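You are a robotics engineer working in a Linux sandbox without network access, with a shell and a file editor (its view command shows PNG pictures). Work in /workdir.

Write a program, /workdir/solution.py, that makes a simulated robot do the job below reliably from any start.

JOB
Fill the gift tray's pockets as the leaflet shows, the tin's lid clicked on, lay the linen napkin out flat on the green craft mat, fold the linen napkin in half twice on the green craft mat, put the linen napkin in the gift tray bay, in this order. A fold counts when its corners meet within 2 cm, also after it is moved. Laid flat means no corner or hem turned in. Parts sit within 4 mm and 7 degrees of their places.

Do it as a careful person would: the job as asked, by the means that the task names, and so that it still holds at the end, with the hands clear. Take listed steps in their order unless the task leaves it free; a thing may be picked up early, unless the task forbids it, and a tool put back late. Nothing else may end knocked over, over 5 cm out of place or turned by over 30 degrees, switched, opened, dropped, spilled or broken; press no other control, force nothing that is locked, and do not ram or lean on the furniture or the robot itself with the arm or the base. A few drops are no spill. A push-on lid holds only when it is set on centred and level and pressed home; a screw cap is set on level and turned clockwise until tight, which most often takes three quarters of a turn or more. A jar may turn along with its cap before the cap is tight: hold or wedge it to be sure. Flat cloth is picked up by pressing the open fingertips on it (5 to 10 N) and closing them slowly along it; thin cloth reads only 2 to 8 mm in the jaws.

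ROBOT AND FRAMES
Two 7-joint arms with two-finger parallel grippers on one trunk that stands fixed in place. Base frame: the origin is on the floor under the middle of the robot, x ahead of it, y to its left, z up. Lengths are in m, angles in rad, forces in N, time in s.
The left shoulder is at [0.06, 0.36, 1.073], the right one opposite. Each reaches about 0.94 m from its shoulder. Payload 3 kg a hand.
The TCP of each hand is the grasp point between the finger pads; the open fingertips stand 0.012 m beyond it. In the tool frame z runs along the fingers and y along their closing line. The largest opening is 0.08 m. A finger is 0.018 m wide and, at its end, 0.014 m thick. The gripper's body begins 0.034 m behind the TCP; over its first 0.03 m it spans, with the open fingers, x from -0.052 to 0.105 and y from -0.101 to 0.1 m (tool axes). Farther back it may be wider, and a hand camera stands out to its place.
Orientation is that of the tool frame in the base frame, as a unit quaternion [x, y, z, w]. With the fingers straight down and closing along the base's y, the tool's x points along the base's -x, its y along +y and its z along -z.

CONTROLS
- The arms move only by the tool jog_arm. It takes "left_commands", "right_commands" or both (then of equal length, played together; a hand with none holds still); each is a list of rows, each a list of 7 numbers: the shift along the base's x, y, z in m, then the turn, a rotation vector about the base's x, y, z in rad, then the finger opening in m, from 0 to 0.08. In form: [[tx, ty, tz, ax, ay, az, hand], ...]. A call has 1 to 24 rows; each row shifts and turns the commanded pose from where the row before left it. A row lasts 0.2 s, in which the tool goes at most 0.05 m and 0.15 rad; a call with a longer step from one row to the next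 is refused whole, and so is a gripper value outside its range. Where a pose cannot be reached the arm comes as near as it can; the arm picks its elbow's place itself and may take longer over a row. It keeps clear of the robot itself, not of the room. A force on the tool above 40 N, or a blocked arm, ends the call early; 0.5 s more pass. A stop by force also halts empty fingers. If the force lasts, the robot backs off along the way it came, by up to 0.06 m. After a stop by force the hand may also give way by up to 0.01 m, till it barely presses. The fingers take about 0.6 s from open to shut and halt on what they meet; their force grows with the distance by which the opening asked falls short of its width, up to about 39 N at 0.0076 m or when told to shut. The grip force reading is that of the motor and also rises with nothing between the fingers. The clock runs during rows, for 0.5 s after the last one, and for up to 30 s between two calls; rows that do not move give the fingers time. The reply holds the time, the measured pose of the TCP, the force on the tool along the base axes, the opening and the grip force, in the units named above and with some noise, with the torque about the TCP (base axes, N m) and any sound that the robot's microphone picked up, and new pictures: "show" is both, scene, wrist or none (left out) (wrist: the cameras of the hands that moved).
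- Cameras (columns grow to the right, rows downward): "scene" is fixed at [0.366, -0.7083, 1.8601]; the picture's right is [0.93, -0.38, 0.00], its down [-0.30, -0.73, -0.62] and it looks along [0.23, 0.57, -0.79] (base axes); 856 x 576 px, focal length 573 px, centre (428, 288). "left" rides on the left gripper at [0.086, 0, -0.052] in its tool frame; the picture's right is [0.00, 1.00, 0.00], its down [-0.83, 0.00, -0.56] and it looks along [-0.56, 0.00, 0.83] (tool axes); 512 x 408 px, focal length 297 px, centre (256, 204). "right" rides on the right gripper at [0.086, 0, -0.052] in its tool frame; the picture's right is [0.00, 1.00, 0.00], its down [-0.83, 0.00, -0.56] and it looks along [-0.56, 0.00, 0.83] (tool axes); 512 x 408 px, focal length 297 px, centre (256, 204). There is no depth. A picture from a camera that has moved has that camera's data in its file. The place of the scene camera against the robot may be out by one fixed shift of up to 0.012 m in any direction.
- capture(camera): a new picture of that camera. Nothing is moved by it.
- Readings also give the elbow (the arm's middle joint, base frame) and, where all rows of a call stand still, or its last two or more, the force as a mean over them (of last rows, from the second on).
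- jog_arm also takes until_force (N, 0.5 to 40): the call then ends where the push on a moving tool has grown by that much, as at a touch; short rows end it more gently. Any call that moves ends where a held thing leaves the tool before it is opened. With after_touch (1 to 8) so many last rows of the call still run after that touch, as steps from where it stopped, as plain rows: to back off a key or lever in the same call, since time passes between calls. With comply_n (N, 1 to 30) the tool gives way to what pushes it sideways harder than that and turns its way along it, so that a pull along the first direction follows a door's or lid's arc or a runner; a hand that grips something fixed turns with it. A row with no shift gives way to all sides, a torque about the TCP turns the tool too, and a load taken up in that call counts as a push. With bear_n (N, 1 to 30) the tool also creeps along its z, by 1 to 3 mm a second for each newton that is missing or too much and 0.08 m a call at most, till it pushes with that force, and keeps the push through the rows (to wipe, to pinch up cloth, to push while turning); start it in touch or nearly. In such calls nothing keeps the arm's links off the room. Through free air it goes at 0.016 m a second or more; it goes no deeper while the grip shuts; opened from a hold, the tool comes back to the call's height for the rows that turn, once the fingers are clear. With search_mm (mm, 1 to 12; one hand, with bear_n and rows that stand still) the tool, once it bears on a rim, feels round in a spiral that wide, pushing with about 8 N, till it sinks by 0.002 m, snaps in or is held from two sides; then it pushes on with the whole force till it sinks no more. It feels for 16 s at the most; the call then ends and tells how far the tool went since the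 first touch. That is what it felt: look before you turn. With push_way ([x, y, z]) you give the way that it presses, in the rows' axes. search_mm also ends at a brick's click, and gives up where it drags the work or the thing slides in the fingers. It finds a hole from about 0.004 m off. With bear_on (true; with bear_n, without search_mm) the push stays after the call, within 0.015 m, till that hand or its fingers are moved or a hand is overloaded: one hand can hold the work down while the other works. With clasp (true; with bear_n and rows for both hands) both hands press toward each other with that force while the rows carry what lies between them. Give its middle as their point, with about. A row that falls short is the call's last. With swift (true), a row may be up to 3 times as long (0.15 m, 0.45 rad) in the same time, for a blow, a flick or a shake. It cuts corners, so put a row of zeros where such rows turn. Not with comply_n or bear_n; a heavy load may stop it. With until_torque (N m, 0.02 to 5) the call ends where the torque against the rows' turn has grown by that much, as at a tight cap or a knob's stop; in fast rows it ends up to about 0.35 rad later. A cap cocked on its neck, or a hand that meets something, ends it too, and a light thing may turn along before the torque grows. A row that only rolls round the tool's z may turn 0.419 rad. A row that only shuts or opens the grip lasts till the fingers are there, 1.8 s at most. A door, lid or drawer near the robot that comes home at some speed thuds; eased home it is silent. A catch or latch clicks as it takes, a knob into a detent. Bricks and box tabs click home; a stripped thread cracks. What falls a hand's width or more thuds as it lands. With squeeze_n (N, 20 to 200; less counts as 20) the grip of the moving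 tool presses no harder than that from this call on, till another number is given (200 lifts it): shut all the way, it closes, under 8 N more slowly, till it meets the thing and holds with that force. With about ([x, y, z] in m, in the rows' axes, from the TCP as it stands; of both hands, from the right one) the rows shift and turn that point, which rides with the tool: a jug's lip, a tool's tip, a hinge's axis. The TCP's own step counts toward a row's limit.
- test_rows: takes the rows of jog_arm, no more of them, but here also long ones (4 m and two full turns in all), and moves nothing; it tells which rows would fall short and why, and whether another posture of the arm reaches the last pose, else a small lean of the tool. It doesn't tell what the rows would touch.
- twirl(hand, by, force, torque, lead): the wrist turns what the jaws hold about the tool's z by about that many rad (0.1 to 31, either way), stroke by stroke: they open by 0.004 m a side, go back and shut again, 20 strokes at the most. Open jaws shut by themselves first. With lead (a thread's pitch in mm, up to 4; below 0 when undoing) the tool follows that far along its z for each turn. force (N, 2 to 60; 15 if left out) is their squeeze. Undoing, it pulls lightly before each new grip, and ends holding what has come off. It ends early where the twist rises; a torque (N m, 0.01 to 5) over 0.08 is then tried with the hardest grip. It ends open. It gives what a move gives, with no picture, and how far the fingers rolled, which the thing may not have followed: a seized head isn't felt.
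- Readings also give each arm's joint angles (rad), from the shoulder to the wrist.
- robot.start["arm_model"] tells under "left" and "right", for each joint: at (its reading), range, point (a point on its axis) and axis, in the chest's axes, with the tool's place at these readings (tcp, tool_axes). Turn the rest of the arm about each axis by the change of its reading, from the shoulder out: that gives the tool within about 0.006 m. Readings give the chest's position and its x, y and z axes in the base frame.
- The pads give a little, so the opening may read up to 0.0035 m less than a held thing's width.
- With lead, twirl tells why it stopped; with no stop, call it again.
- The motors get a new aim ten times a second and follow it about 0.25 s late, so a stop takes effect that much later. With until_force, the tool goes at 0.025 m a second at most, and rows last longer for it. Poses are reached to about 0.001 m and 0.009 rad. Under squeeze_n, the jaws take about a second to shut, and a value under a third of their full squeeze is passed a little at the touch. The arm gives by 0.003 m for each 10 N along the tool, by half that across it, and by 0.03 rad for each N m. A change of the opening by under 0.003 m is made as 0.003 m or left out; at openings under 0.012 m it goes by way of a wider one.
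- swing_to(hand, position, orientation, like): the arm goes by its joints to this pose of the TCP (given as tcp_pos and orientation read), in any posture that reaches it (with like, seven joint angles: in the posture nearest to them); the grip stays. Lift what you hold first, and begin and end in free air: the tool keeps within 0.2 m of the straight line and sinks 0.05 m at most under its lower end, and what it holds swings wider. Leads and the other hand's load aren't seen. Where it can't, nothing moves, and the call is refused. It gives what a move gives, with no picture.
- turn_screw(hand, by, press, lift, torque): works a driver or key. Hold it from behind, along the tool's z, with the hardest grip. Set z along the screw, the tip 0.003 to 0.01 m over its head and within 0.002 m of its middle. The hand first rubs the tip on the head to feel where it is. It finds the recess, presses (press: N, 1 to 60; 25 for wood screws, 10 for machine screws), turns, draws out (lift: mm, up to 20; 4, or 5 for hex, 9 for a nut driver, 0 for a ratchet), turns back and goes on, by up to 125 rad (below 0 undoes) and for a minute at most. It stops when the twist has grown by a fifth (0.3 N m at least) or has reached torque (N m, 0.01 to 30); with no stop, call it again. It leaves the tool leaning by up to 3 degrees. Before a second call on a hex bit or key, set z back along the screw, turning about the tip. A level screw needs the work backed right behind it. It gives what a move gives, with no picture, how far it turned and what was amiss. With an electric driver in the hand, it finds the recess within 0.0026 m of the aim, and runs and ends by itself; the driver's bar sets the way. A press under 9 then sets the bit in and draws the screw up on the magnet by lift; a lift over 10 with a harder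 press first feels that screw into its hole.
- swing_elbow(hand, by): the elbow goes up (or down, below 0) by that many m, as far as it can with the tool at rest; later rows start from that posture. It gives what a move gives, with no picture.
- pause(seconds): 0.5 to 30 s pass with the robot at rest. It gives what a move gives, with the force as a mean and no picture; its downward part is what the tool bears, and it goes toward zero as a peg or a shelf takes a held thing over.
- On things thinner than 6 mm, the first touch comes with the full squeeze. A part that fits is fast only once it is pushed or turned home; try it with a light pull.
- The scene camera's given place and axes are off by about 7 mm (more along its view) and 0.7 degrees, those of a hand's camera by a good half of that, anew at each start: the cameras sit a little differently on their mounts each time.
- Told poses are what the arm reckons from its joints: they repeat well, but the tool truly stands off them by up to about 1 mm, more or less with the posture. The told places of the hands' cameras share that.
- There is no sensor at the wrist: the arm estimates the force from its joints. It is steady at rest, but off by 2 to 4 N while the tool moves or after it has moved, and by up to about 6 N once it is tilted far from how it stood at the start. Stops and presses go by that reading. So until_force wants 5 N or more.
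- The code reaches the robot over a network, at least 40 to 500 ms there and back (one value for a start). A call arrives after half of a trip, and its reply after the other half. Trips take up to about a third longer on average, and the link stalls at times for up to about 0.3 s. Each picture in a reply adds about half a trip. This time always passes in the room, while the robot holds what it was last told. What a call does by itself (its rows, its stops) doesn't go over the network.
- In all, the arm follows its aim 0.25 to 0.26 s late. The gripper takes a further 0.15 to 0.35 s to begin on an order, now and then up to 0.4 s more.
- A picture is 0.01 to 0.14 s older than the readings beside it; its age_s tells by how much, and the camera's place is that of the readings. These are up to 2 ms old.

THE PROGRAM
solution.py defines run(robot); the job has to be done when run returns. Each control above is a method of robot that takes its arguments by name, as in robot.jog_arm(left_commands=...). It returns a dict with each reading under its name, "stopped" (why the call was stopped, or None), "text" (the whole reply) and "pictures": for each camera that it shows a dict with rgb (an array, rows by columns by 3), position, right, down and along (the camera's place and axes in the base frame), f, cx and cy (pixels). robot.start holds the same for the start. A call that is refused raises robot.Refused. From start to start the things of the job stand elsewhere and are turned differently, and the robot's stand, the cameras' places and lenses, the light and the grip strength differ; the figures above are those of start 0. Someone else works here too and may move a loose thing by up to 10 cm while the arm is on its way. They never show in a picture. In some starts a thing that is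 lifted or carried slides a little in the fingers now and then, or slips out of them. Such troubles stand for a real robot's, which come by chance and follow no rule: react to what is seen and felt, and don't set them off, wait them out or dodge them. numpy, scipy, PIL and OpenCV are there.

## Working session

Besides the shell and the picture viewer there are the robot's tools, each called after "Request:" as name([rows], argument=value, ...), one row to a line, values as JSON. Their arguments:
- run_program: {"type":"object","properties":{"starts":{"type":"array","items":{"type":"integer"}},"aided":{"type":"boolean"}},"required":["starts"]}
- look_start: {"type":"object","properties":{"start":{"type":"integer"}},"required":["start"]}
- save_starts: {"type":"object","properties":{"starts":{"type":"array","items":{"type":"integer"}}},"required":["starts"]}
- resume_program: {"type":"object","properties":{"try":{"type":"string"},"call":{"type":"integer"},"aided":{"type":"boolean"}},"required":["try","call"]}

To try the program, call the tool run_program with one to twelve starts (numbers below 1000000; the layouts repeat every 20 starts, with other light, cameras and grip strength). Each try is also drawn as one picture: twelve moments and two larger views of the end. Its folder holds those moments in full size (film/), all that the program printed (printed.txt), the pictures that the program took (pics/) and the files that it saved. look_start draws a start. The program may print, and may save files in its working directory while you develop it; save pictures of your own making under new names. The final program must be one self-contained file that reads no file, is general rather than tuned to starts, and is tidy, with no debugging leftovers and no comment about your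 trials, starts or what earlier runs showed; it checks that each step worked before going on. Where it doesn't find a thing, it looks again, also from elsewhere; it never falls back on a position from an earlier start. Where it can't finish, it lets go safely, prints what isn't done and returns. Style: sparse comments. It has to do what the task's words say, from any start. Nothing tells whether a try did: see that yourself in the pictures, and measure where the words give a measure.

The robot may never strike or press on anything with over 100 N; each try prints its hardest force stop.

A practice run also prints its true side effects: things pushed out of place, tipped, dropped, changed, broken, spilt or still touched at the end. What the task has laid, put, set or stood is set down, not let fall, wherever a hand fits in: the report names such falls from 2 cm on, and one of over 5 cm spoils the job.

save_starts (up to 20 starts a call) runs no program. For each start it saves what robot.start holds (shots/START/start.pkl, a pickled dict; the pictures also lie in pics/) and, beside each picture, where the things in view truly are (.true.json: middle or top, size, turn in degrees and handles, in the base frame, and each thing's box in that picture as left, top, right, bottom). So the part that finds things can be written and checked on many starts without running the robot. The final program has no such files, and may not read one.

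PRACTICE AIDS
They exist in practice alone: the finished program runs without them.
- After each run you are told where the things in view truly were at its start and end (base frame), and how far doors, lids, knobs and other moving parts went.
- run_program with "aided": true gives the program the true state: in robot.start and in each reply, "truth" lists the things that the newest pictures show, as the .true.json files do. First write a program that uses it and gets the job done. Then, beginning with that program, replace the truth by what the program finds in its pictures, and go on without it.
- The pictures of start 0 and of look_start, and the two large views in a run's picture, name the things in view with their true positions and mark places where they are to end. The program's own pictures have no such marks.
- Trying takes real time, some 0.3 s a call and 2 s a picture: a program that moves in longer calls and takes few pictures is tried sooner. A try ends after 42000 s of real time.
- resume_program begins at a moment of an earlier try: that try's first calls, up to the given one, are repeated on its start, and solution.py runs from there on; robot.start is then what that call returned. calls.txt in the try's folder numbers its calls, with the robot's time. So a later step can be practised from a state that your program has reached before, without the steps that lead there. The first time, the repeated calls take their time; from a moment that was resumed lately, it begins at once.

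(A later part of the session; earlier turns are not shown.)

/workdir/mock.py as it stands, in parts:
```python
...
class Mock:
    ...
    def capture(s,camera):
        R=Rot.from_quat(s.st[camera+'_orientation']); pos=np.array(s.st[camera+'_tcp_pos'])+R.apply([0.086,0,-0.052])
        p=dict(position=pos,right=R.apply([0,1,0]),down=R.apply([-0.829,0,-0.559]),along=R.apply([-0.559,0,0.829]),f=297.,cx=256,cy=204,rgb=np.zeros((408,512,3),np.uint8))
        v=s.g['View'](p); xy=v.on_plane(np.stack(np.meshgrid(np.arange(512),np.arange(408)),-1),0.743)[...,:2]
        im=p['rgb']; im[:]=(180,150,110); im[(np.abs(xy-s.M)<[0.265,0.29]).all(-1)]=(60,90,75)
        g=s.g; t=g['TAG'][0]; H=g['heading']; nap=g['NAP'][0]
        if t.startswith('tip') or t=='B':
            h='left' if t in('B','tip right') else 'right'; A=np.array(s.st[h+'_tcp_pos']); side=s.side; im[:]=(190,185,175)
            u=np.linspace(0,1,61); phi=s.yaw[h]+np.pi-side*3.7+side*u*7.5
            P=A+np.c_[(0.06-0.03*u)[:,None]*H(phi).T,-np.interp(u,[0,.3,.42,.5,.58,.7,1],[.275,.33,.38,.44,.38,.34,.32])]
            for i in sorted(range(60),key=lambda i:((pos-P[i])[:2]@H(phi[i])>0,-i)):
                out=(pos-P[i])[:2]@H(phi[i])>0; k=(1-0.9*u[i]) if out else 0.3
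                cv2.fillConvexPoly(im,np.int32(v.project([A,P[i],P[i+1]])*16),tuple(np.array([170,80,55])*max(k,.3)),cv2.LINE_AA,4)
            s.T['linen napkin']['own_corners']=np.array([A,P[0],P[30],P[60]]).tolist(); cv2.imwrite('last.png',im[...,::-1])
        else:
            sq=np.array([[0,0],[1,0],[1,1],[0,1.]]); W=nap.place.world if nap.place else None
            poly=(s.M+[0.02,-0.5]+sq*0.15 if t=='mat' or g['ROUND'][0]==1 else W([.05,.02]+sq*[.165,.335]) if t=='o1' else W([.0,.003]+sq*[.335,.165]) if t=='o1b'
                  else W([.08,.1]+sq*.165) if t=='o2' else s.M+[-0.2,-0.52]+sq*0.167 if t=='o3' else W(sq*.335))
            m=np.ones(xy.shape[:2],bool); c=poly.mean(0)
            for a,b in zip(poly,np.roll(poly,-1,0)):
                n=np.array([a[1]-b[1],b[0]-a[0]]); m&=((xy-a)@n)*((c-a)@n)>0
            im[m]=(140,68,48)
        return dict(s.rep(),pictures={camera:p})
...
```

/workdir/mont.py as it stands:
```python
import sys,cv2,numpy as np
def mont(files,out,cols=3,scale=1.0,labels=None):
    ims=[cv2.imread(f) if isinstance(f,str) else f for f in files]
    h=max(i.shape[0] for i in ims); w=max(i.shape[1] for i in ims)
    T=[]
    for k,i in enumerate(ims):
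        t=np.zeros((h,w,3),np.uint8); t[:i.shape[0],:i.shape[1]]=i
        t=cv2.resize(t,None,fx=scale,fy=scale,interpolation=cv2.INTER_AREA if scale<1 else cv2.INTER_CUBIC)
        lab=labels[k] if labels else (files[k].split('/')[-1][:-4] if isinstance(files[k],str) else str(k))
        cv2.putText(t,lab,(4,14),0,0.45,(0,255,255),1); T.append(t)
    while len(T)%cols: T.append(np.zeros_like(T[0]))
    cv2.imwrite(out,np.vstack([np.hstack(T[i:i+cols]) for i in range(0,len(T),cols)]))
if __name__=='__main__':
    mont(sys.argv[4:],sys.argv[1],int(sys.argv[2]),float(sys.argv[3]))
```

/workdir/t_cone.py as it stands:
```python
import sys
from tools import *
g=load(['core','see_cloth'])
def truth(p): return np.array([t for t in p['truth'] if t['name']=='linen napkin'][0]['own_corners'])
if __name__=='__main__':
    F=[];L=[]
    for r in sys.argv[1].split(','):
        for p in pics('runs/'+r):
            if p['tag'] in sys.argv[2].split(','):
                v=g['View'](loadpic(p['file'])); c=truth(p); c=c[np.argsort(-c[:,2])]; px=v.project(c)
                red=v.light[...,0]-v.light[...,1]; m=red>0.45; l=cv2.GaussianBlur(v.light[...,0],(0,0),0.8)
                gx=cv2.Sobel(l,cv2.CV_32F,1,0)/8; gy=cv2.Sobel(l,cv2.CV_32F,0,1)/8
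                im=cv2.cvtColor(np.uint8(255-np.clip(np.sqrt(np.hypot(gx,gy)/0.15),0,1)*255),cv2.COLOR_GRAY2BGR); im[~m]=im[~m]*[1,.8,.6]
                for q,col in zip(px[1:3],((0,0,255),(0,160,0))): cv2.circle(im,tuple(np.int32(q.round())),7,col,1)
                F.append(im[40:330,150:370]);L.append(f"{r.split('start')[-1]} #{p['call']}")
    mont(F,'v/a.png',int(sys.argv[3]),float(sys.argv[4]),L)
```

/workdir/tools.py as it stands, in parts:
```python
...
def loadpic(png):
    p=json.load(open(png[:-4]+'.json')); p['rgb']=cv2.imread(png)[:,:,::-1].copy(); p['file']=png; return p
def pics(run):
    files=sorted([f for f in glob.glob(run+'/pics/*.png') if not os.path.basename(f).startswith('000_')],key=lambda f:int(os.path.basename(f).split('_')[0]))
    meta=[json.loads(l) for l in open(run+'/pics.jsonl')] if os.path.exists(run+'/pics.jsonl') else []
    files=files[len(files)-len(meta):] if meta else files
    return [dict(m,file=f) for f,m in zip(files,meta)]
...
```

```bash
cd /workdir; python3 - <<'E'
import json
for l in open('runs/035_start6/pics.jsonl'):
    d=json.loads(l)
    if d['tag']=='o3':
        for t in d['truth']: print(json.dumps(t)[:900])
        break
E
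cat src/see_tray.py | head -60
```

```text
{"name": "votive cup", "centre": [0.606, -0.3, 0.757], "size": [0.053, 0.053, 0.034], "yaw": 101.0, "tilt": 0, "foot_top_z": [0.74, 0.774]}
{"name": "candle tin", "centre": [0.448, -0.435, 0.76], "size": [0.052, 0.052, 0.04], "yaw": -23.0, "tilt": 0, "foot_top_z": [0.74, 0.78]}
{"name": "sealed scent vial", "centre": [0.37, -0.523, 0.771], "size": [0.027, 0.027, 0.062], "yaw": -58.0, "tilt": 0, "foot_top_z": [0.74, 0.802]}
{"name": "matchbox", "centre": [0.588, -0.438, 0.758], "size": [0.053, 0.015, 0.036], "yaw": 23.0, "tilt": 0, "foot_top_z": [0.74, 0.776]}
{"name": "votive candle", "centre": [0.346, -0.327, 0.765], "size": [0.044, 0.044, 0.05], "yaw": 159.0, "tilt": 0, "foot_top_z": [0.74, 0.79]}
{"name": "tin lid", "centre": [0.326, -0.438, 0.746], "size": [0.057, 0.057, 0.012], "yaw": -118.0, "tilt": 0, "foot_top_z": [0.74, 0.752]}
{"name": "linen napkin", "centre": [0.396, -0.084, 0.759], "corners": [[0.517, -0.131, 0.746], [0.49, 0.03, 0.746], [0.348, -0.016, 0.748], [0.326, -0.162, 0.758]], "top_z": 0.798, "own_corners": [[0.517, -0.131, 0.746], [0.41, -0.115, 0.745], [0.441, -0.045, 0.746], [0.479, -0.123, 0.746]], "lies_open": 0.28}
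{"name": "gift tray bay", "top": [0.415, -0.063, 0.745], "size": [0.216, 0.212], "yaw": -90.0}
{"name": "wooden gift tray", "centre": [0.415, -0.1, 0.754], "size": [0.304, 0.226, 0.028], "yaw": -90.0, "tilt": 0, "foot_top_z": [0.74, 0.768]}
{"name": "blue flower glass", "centre": [0.515, -0.625, 0.77], "size": [0.052, 0.049, 0.06], "yaw": -90.0, "tilt": 0, "foot_top_z": [0.74, 0.8]}
{"name": "blue flower glass", "centre": [0.605, -0.625, 0.77], "size": [0.052, 0.049, 0.06], "yaw": -90.0, "tilt": 0, "foot_top_z": [0.74, 0.8]}
{"name": "blue flower glass", "centre": [0.485, -0.71, 0.77], "size": [0.052, 0.049, 0.06], "yaw": -90.0, "tilt": 0, "foot_top_z": [0.74, 0.8]}
{"name": "blue flower glass", "centre": [0.575, -0.705, 0.77], "size": [0.052, 0.049, 0.06], "yaw": -90.0, "tilt": 0, "foot_top_z": [0.74, 0.8]}
{"name": "gift set leaflet", "centre": [0.776, -0.31, 0.883], "size": [0.42, 0.145, 0.287], "yaw": -90.0, "tilt": 0, "foot_top_z": [0.74, 1.027]}
{"name": "blue flower glass", "centre": [0.665, -0.705, 0.77], "size": [0.052, 0.049, 0.06], "yaw": -90.0, "tilt": 0, "foot_top_z": [0.74, 0.8]}


# ---------------------------------------------------------------- seeing the tray and its parts

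RIM = 0.768
FLOOR = 0.752
TRAY = np.array([0.113, 0.152])
BAY = np.array([0.0, 0.037])
ROW = -0.1113
DARK, TEAL, PURPLE, RED = np.array([(-1, -1, -1), (-3, 1.5, 1.5), (0, -3, 3), (3, -3, 0)]) / 3
LEVEL = np.array([0.02, 0.02, 0, 0, 0, 0.2])
LOOSE = np.array([0.004, 0.004, 0.004, 0.03, 0.03, 0.05])


def ring(radius, z, xy=(0, 0)):
    return np.array([at(xy + radius * heading(a), z) for a in np.arange(48) * np.pi / 24])


def oblong(half, z, xy=(0, 0)):
    return np.array([at(xy + np.multiply(half, s), z) for s in ((1, 1), (-1, 1), (-1, -1), (1, -1))])


def attitude(pose):
    """A pose is the place of a thing's foot, its tilt about x and y, and its yaw."""
    return Rot.from_rotvec([pose[3], pose[4], 0]) * Rot.from_rotvec([0, 0, pose[5]])


def pose_of(foot, rot):
    axis = rot.apply(UP)
    tilt = unit(np.cross(UP, axis)) * np.arccos(np.clip(axis[2], -1, 1))
    return np.r_[foot, tilt[:2], (Rot.from_rotvec(-tilt) * rot).as_rotvec()[2]]


def placed(pose, points):
    return attitude(pose).apply(points) + pose[:3]


class Contour:
    """One level ring, or the silhouette of several. Its inside has more of the colour than its outside."""

    def __init__(self, colour, *rings, bevel=0.0, count=48):
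        self.colour, self.points = np.float32(colour), np.vstack(rings)
        self.solid, self.bevel, self.count = len(rings) > 1, bevel, count

    def trace(self, view, pose):
        loop = self.points
        if self.solid:
            loop = loop[cv2.convexHull(np.float32(view.project(placed(pose, loop))), returnPoints=False).ravel()]
        loop = np.vstack([loop, loop[:1]])
        path = np.r_[0, np.cumsum(norm(np.diff(loop, axis=0), axis=1))]
        marks = (np.arange(self.count) + 0.5) / self.count * path[-1]
        return [np.stack([np.interp(marks + d, path, c) for c in loop.T], 1) for d in (0, 1e-4)]

    def seek(self, view, pose, span):
        """Points of the contour, its normals there, the edges found along these, and how many points are in view."""
        points, ahead = self.trace(view, pose)
        pixels = view.project(placed(pose, points))
        along = view.project(placed(pose, ahead)) - pixels
        along /= np.maximum(norm(along, axis=1, keepdims=True), 1e-9)
        normal = along[:, ::-1] * [1, -1]
```

```bash
cd /workdir; python3 - <<'E'
from tools import *
F=[];L=[]
for s in (3,0,10,8,5,9,11):
    P=pics(f'runs/035_start{s}')
    for i,p in enumerate(P):
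        if p['tag']=='lay' and P[i-1]['tag']!='lay':
            for q in (P[i-1],P[i],P[i+1],P[i+3]):
                F.append(q['file']);L.append(f"{s} {q['tag']} #{q['call']}{q['cam'][0]}")
mont(F,'v/a.png',8,0.47,L)
E
```

```text
(no output)
```

View /workdir/v/a.png

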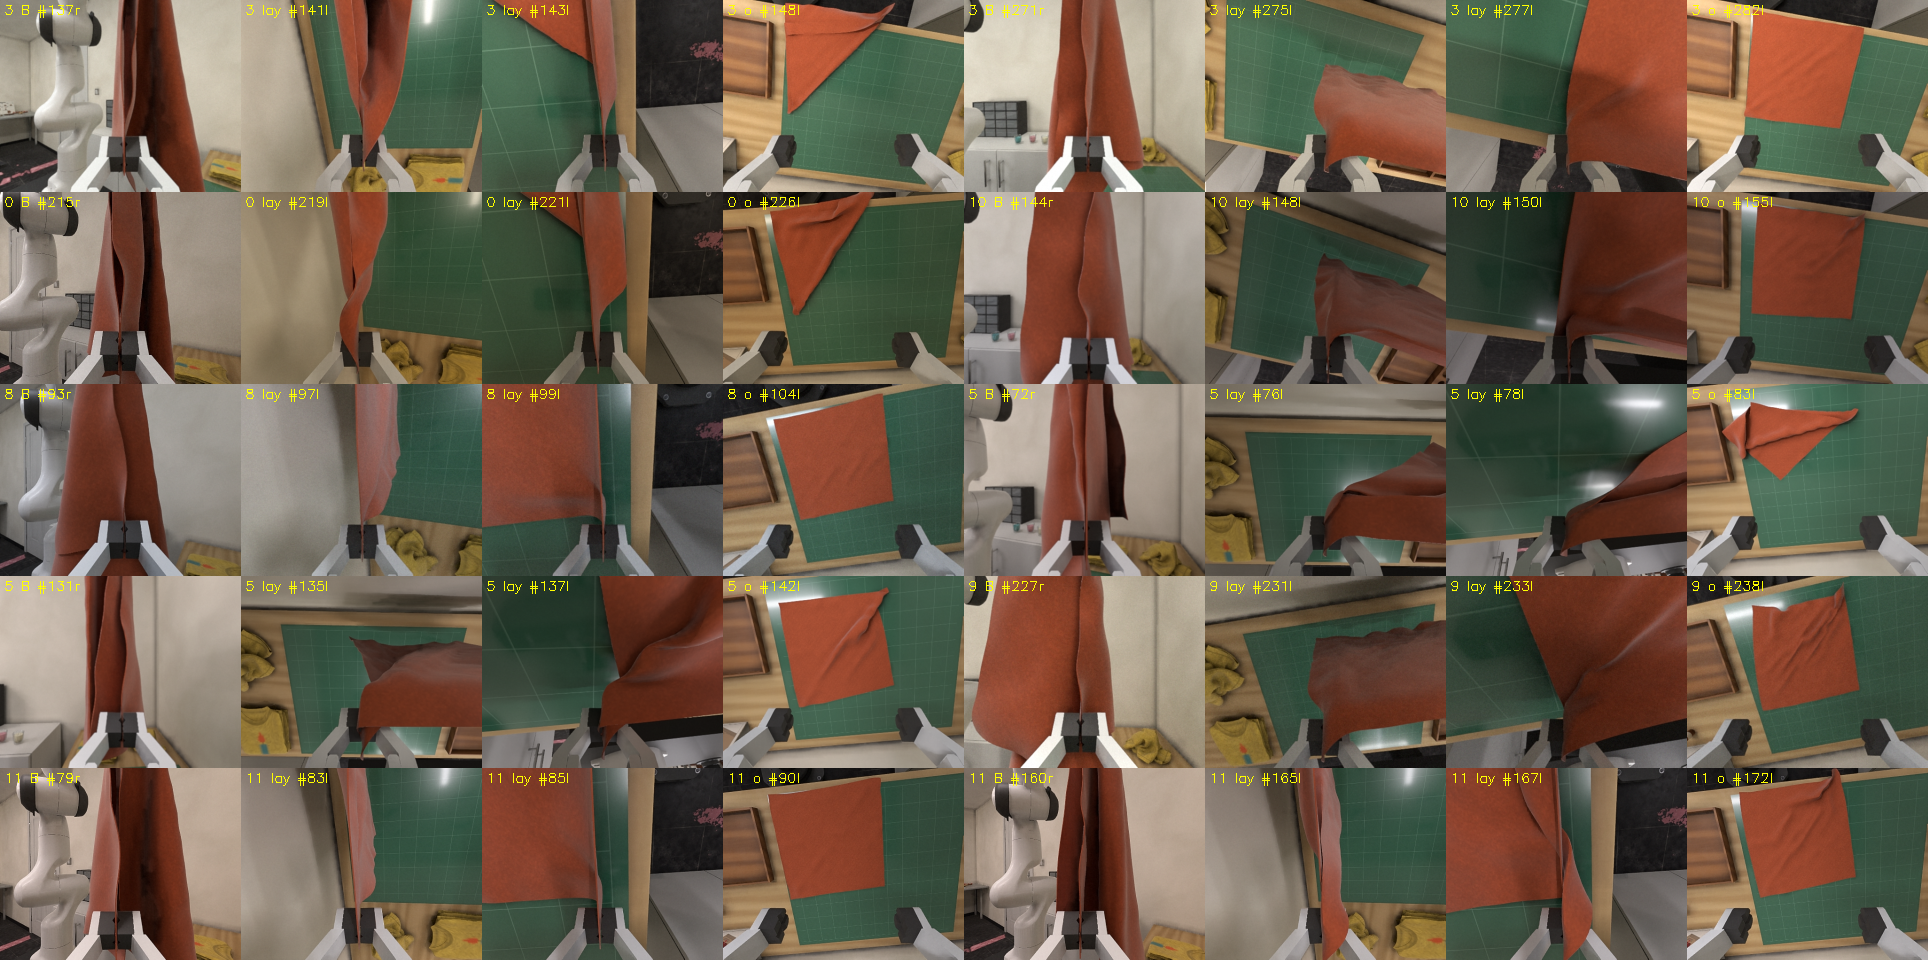

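```bash
cd /workdir; cat t_flap.py; python3 - <<'E'
from tools import *
F=[];L=[]
for s,k in ((3,0),(0,0),(0,1),(1,1),(4,0)):
    P=pics(f'runs/035_start{s}')
    groups=[];last=None
    for p in P:
        if p['tag']=='B':
            if last!='B': groups.append([])
            groups[-1].append(p)
        last=p['tag']
    for q in groups[k][:12]:
        im=cv2.imread(q['file']); pic=loadpic(q['file'])
        n=[t for t in q['truth'] if t['name']=='linen napkin']
        if n:
            c=np.array(n[0]['own_corners']); c=c[np.argsort(-c[:,2])]
            for j,col in ((1,(0,255,0)),(2,(255,0,0))):
                d=c[j]-pic['position']; u=pic['cx']+pic['f']*(d@pic['right'])/(d@pic['along']); v=pic['cy']+pic['f']*(d@pic['down'])/(d@pic['along'])
                cv2.circle(im,(int(u),int(v)),9,col,1)
        f=f'v/tmp_{len(F)}.png'; cv2.imwrite(f,im[0:380,130:382]); F.append(f); L.append(f"{s} #{q['call']}")
ims=[cv2.putText(cv2.imread(f),l,(2,14),0,0.5,(0,255,255),1) for f,l in zip(F,L)]
rows=[np.hstack(ims[i:i+12]) for i in range(0,len(ims),12)]
cv2.imwrite('v/a.png',cv2.resize(np.vstack(rows),None,fx=0.65,fy=0.65,interpolation=cv2.INTER_AREA))
E
rm v/tmp_*
```

```text
import sys,time
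from tools import *
from t_cone import truth
g=load(['core','see_cloth','see_air'])
F=[];L=[]
for r in sys.argv[1].split(','):
    for p in pics('runs/'+r):
        if p['tag'] in sys.argv[2].split(','):
            v=g['View'](loadpic(p['file']),np.array(p['mount']),p['state'][p['cam']+'_grip_width']); c=truth(p); c=c[np.argsort(-c[:,2])]
            t=time.time(); s=g['Screen'](v,c[0]-[0,0,0.19],0.19); fl=s.flaps(); t=time.time()-t
            im=np.uint8(np.clip(np.exp(s.light)*1.3,0,255))[...,::-1].copy()
            for q,col in zip(c[1:3],((255,255,0),(0,200,0))): cv2.circle(im,tuple(np.int32(s.cell(q).round())),7,col,1)
            for h in s.hems()[0]: im[np.int32(h[:,1]),np.int32(h[:,0])]=(0,255,255)
            for sc,(pt,hem,ins) in enumerate(fl[:3]):
                q=np.int32(s.cell(pt).round()); cv2.line(im,tuple(q),tuple(np.int32(s.cell(pt+hem*0.015).round())),(255,255,255),1); cv2.putText(im,'%d'%sc,tuple(q+[-8,-4]),0,0.35,(255,0,0),1)
            F.append(im[:,55:245]);L.append(f"{r.split('start')[-1]} #{p['call']}")
print(t); mont(F,'v/a.png',int(sys.argv[3]),float(sys.argv[4]),L)
```

View /workdir/v/a.png

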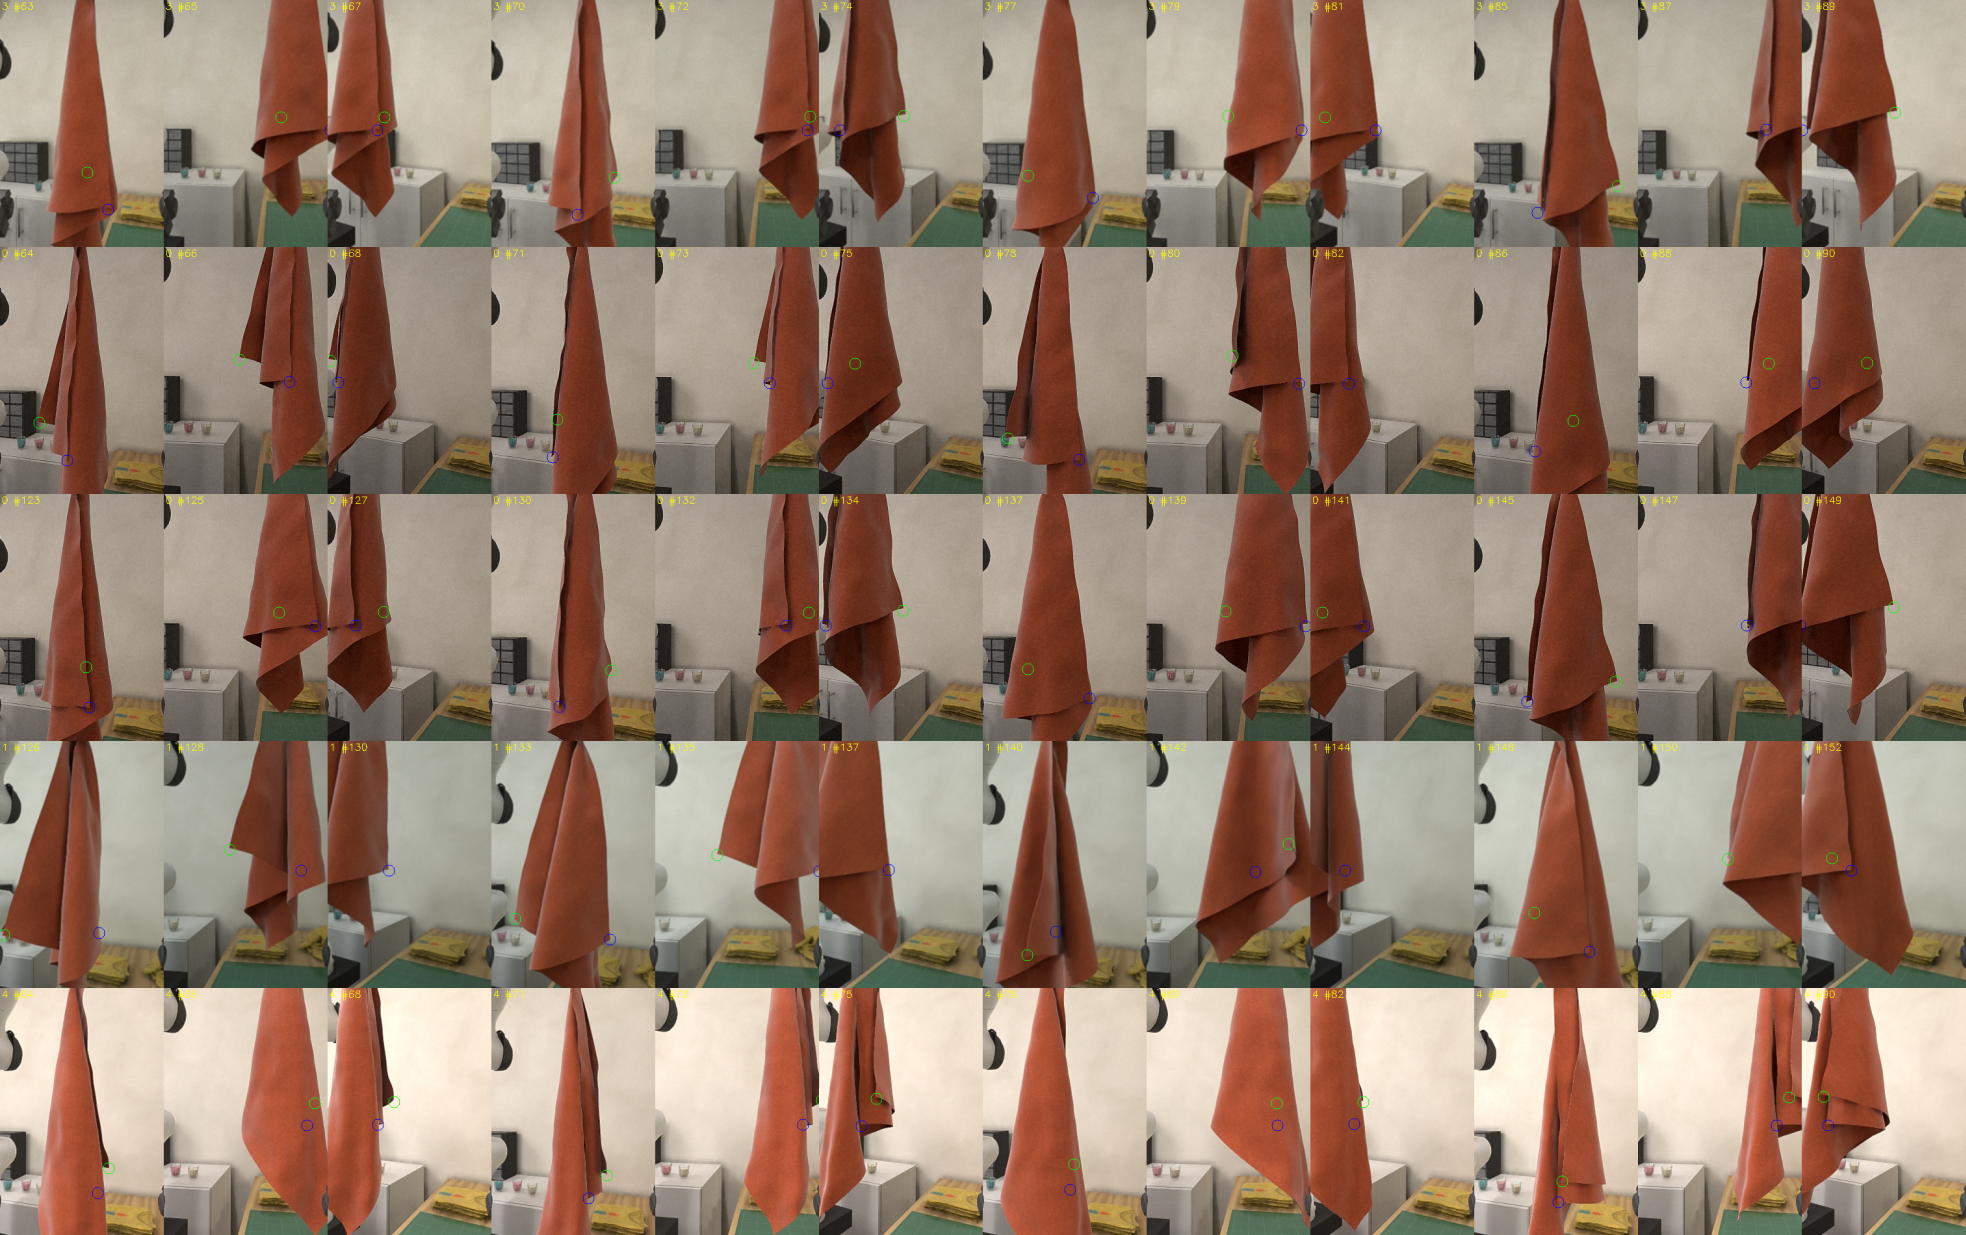

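```bash
cd /workdir; grep -h -B1 "^TIP" runs/035_start10/log.txt | grep -v "^--" | cut -c1-150 | head -12; for s in 1 4; do grep -B3 "no tip" runs/035_start$s/log.txt | cut -c1-200; done; python3 - <<'E'
from tools import *
F=[];L=[]
P=[p for p in pics('runs/035_start10') if p['tag']=='tip right'][:10]
for s in (1,4): P+=[p for p in pics(f'runs/035_start{s}') if p['tag']=='tip right'][-3:]
P+=[p for p in pics('runs/035_start4') if p['tag']=='B'][12:20]
mont([p['file'] for p in P],'v/a.png',8,0.47,[f"{p['file'].split('/')[1][9:]} #{p['call']}" for p in P])
E
```

```text
widths [28. 84. 65.]
TIP left hang [105.3 133.3 196.3 209.3] [-13.   6. -13.] 0.0
widths [64. 96. 59.]
TIP left hang [107. 131. 196. 209.] [ -4.  11. -14.] 5.0
widths [63. 84. 64.]
TIP left hang [107.8 132.8 196.8 208.8] [-12.   3. -14.] 10.0
widths [65. 94. 59.]
TIP left hang [107.6 131.6 195.6 208.6] [ -3.  10. -13.] 5.0
widths [63. 64. 79.]
TIP left hang [ -1.9  16.1 189.1 202.1] [-36. -19. -19.] 20.0
widths [30. 33. 25.]
TIP right hang [ 83.1 191.1 337.1 382.1] [6. 4. 4.] 145.0
178 t370.8 w3460 jog  R [0.6216, -0.0013, 1.0589] F[0.3, 0.2, -1.6] g0.08 0.1N q[-0.03, 0.88, 0.35, 1.56, 1.63, 1.96, 0.85]
179 pic right [[0.45, 0.077, 1.385], [0.493, 0.073, 1.351], [0.531, 0.023, 1.35], [0.418, 0.129, 1.356]] 0.12 1.538
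TIP left hang [113.7 142.7 147.7 148.7] None None
TROUBLE no tip of the napkin hangs free
192 t293.5 w2965 jog  R [0.6186, -0.0023, 1.058] F[-0.8, 2.2, 1.3] g0.0796 0.0N q[0.02, 0.86, 0.29, 1.58, 1.68, 1.99, 0.84]
193 pic right [[0.505, 0.052, 1.328], [0.506, 0.106, 1.44], [0.45, 0.095, 1.378], [0.491, 0.107, 1.469]] 0.09 1.546
TIP left hang [ 29.3  58.3 120.3 170.3] None None
TROUBLE no tip of the napkin hangs free
```

View /workdir/v/a.png

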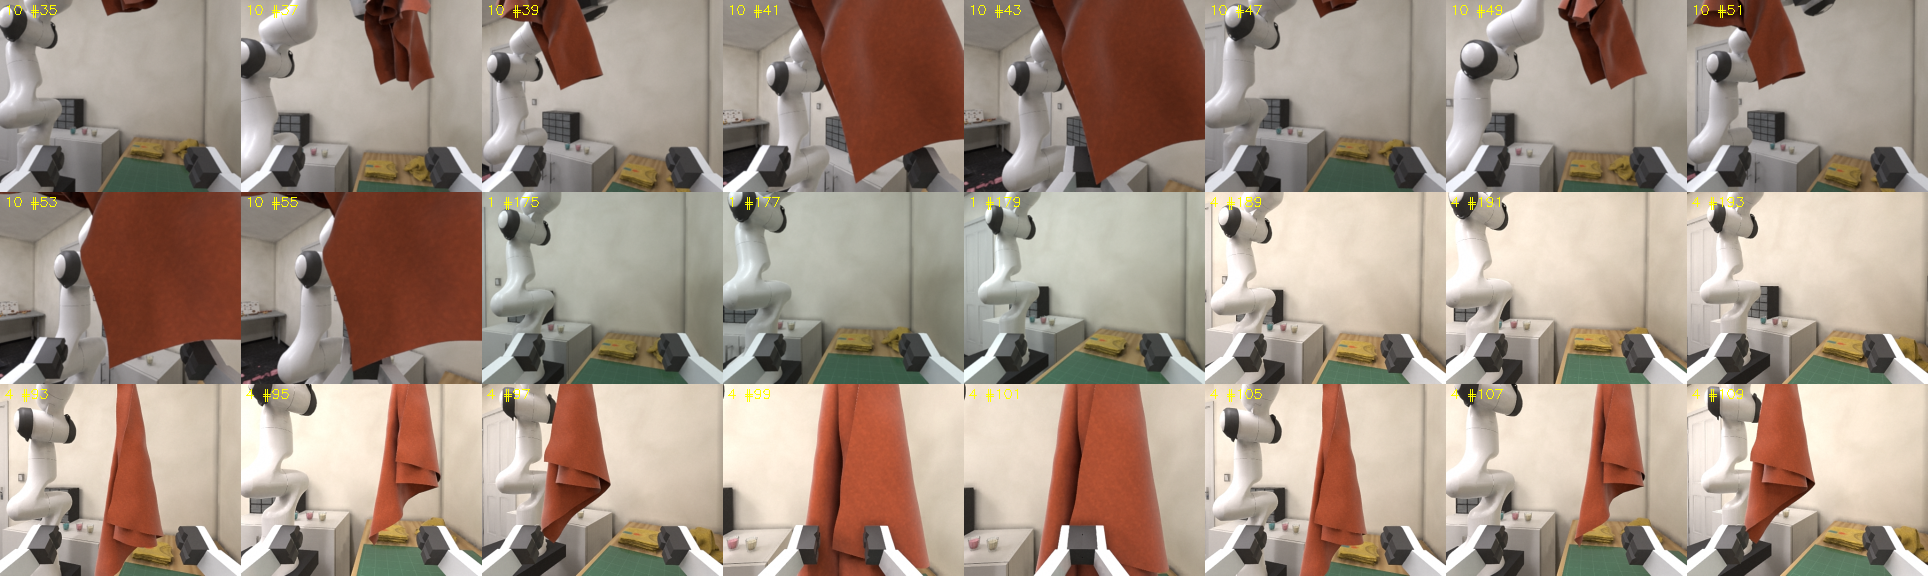

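```bash
cd /workdir; grep -n "def " src/cloth_v4.py | tr '\n' ' ' | sed 's/  */ /g' | cut -c1-1500; sed -n '/def pull/,/def is_flat/p' src/cloth_v4.py | head -60; cat src/x19.py src/x18.py | cut -c1-220
```

```text
10:def stance(hand, xy, yaw, floor=MAT, lean=0.0): 23: def __init__(self, hand, xy, yaw, opening, slide=(0, 0), floor=MAT, lean=0.0): 31: def footprint(self): 36:def hem_pinch(hand, tip, along, inward, bite, turn=0.0, lap=0.01): 46:def end_pinch(hand, shape, tip, bite): 53:def side_pinch(hand, xy, inward, bite, floor=MAT, lean=0.0): 62: def __init__(self, rig, width=None, squared=True, lean=0.0, angle=None): 71: def places(self, xy, angle, width=None): 75: def station(self, xy, heights, angle, width=None): 81: def within_reach(self, xy, z, angle): 93: def __init__(self, rig, tray): 99: def view_from(self, xy, height, hand="left"): 108: def find_mat(self, views): 126: def outline(self, view, z=MAT + 0.002): 133: def survey(self, xy, height=0.44): 142: def peek(self, xy): 147: def seen(self, view): 155: def move(self, *stations, **options): 160: def lifted(self, hand, by, shift=(0, 0)): 165: def park(self): 170: def fits(self, pinch): 175: def hover(self, pinches, above=0.05): 183: def nip(self, *pinches): 195: def pinch(self, *pinches, above=0.05): 203: def holds(self, hand): 206: def check(self, *hands): 211: def drop(self, *hands): 215: def abandon(self): 230: def glide(self, hold, xy, z, angle): 246: def draw(self, hold, origin, way, angle, path, pace=0.035): 255: def stances(self, hold, xy, angle, floor=MAT): 261: def spread(self, poses, shift, opening): 271: def shove(self, xy, yaw, path, opening=OPEN): 286: def lay(self, hold, end, way, hang): 291: def relay(self, pinche
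    def pull(self, shape, shift):
        """Drags the napkin by its leading side."""
        way, xy = unit(shift), shape.centre
        while shape.covers(xy + way * 0.045) > 0 and self.mat.local(xy + shift)[0] < self.mat.half[0] - 0.07:
            xy = xy + way * 0.005
        self.shove(xy, bearing(way), [(xy + shift, 0.0)])

    def is_flat(self, shape):
@guarded
def run(robot):
    rig = Rig(robot); S = SHOULDER['right'][:2]
    rig.travel(*rig.route('right', [0.45, -0.35, 0.92], 0.0, 0.0))
    for r, b, yaw, lean in ((0.274, 15, 0, 0), (0.274, 15, 90, 0), (0.23, -10, 0, 0), (0.23, -10, 80, 0), (0.23, -10, 0, -20), (0.23,-10,-70,0)):
        xy = S + r * heading(np.radians(b)); out = []
        for z in (0.88, 0.82, 0.76):
            st = rig.travel(*rig.route('right', at(xy, z), np.radians(yaw), np.radians(lean)))
            out.append((st, int(1e4 * norm(rig.pos('right') - at(xy, z))) / 10, round(float(np.degrees((rig.rot('right') * upright(np.radians(yaw), np.radians(lean)).inv()).magnitude())), 1), round(stretch('right', at(xy
        print(r, yaw, lean, out, rig.joints('right').round(2))
        rig.travel(*rig.route('right', [0.45, -0.35, 0.92], 0.0, 0.0))
    print(robot.test_rows(right_commands=[[-0.17, 0, -0.15, 0, 0, 0, 0.08]]))
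@guarded
def run(robot):
    rig, nap = setup(robot, (0.635, 0.4)); kind = ['stroke', 'diag', 'along', 'whip'][(RUN - 25) % 4]; print(kind, end=' ')
    def look():
        c = own()[3, :2] if 'linen napkin' in TRUTH else np.array([0.7, 0.42])
        tag('k'); shape = nap.outline(nap.view_from(c - [0.02, 0.02], 0.16)); c = own()
        print(int(1000 * norm(c[3] - c[2])), 'z%d' % (1000 * (c[3, 2] - MAT)), end='; ')
        out = heading(np.pi / 4); p = shape.points[shape.seen]; p = p[np.abs((p - c[3, :2]) @ across(out)) < 0.012]
        return p[np.argmax(p @ out)], out
    nap.survey(np.array([0.55, 0.3]))
    for i in range(3):
        tip, out = look(); yaw = easy_yaw('left', tip, bearing(out) + SQUARE)
        if kind == 'stroke':
            p = Pinch('left', tip - out * (0.035 + 0.008 * i), yaw, 0.02); nap.hover([p], 0.03)
            rig.go('left', p.pose[0], pace=0.005); op = np.linspace(0.028, 0.08, 7)
            rig.play({'left': [[*(out * 0.03 / 7), 0, 0, 0, 0.02 * (-1) ** j, o] for j, o in enumerate(op)]}); rig.grip['left'] = OPEN
            rig.go('left', rig.pos('left') + UP * 0.04, pace=0.02)
            continue
        if kind == 'diag': p = Pinch('left', tip - out * 0.028, yaw, 0.04, -out * 0.018)
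        elif kind == 'along': p = Pinch('left', tip - out * 0.012, easy_yaw('left', tip, bearing(-out)), 0.04)
        else: p = Pinch('left', tip - out * 0.11, yaw, 0.05)
        nap.pinch(p, above=0.03)
        if kind == 'whip':
            rig.go('left', rig.pos('left') + at(-out * 0.02, 0.12))
            rig.play({'left': [[*(out * 0.12 * s), 0, 0, 0, 0, 0] for s in (1, -1, 1, -1, 1, -1)]}, swift=True)
            rig.travel({'left': (at(p.xy + out * 0.06, TOUCH + 0.1),)}, {'left': (at(p.xy - out * 0.03, TOUCH + 0.008),)}, pace=0.03)
        else:
            rig.travel({'left': (rig.pos('left') + at(out * 0.035, 0),)}, {'left': (rig.pos('left') + at(out * 0.02, -0.018),)}, pace=0.015)
        nap.drop('left')
    look()
```

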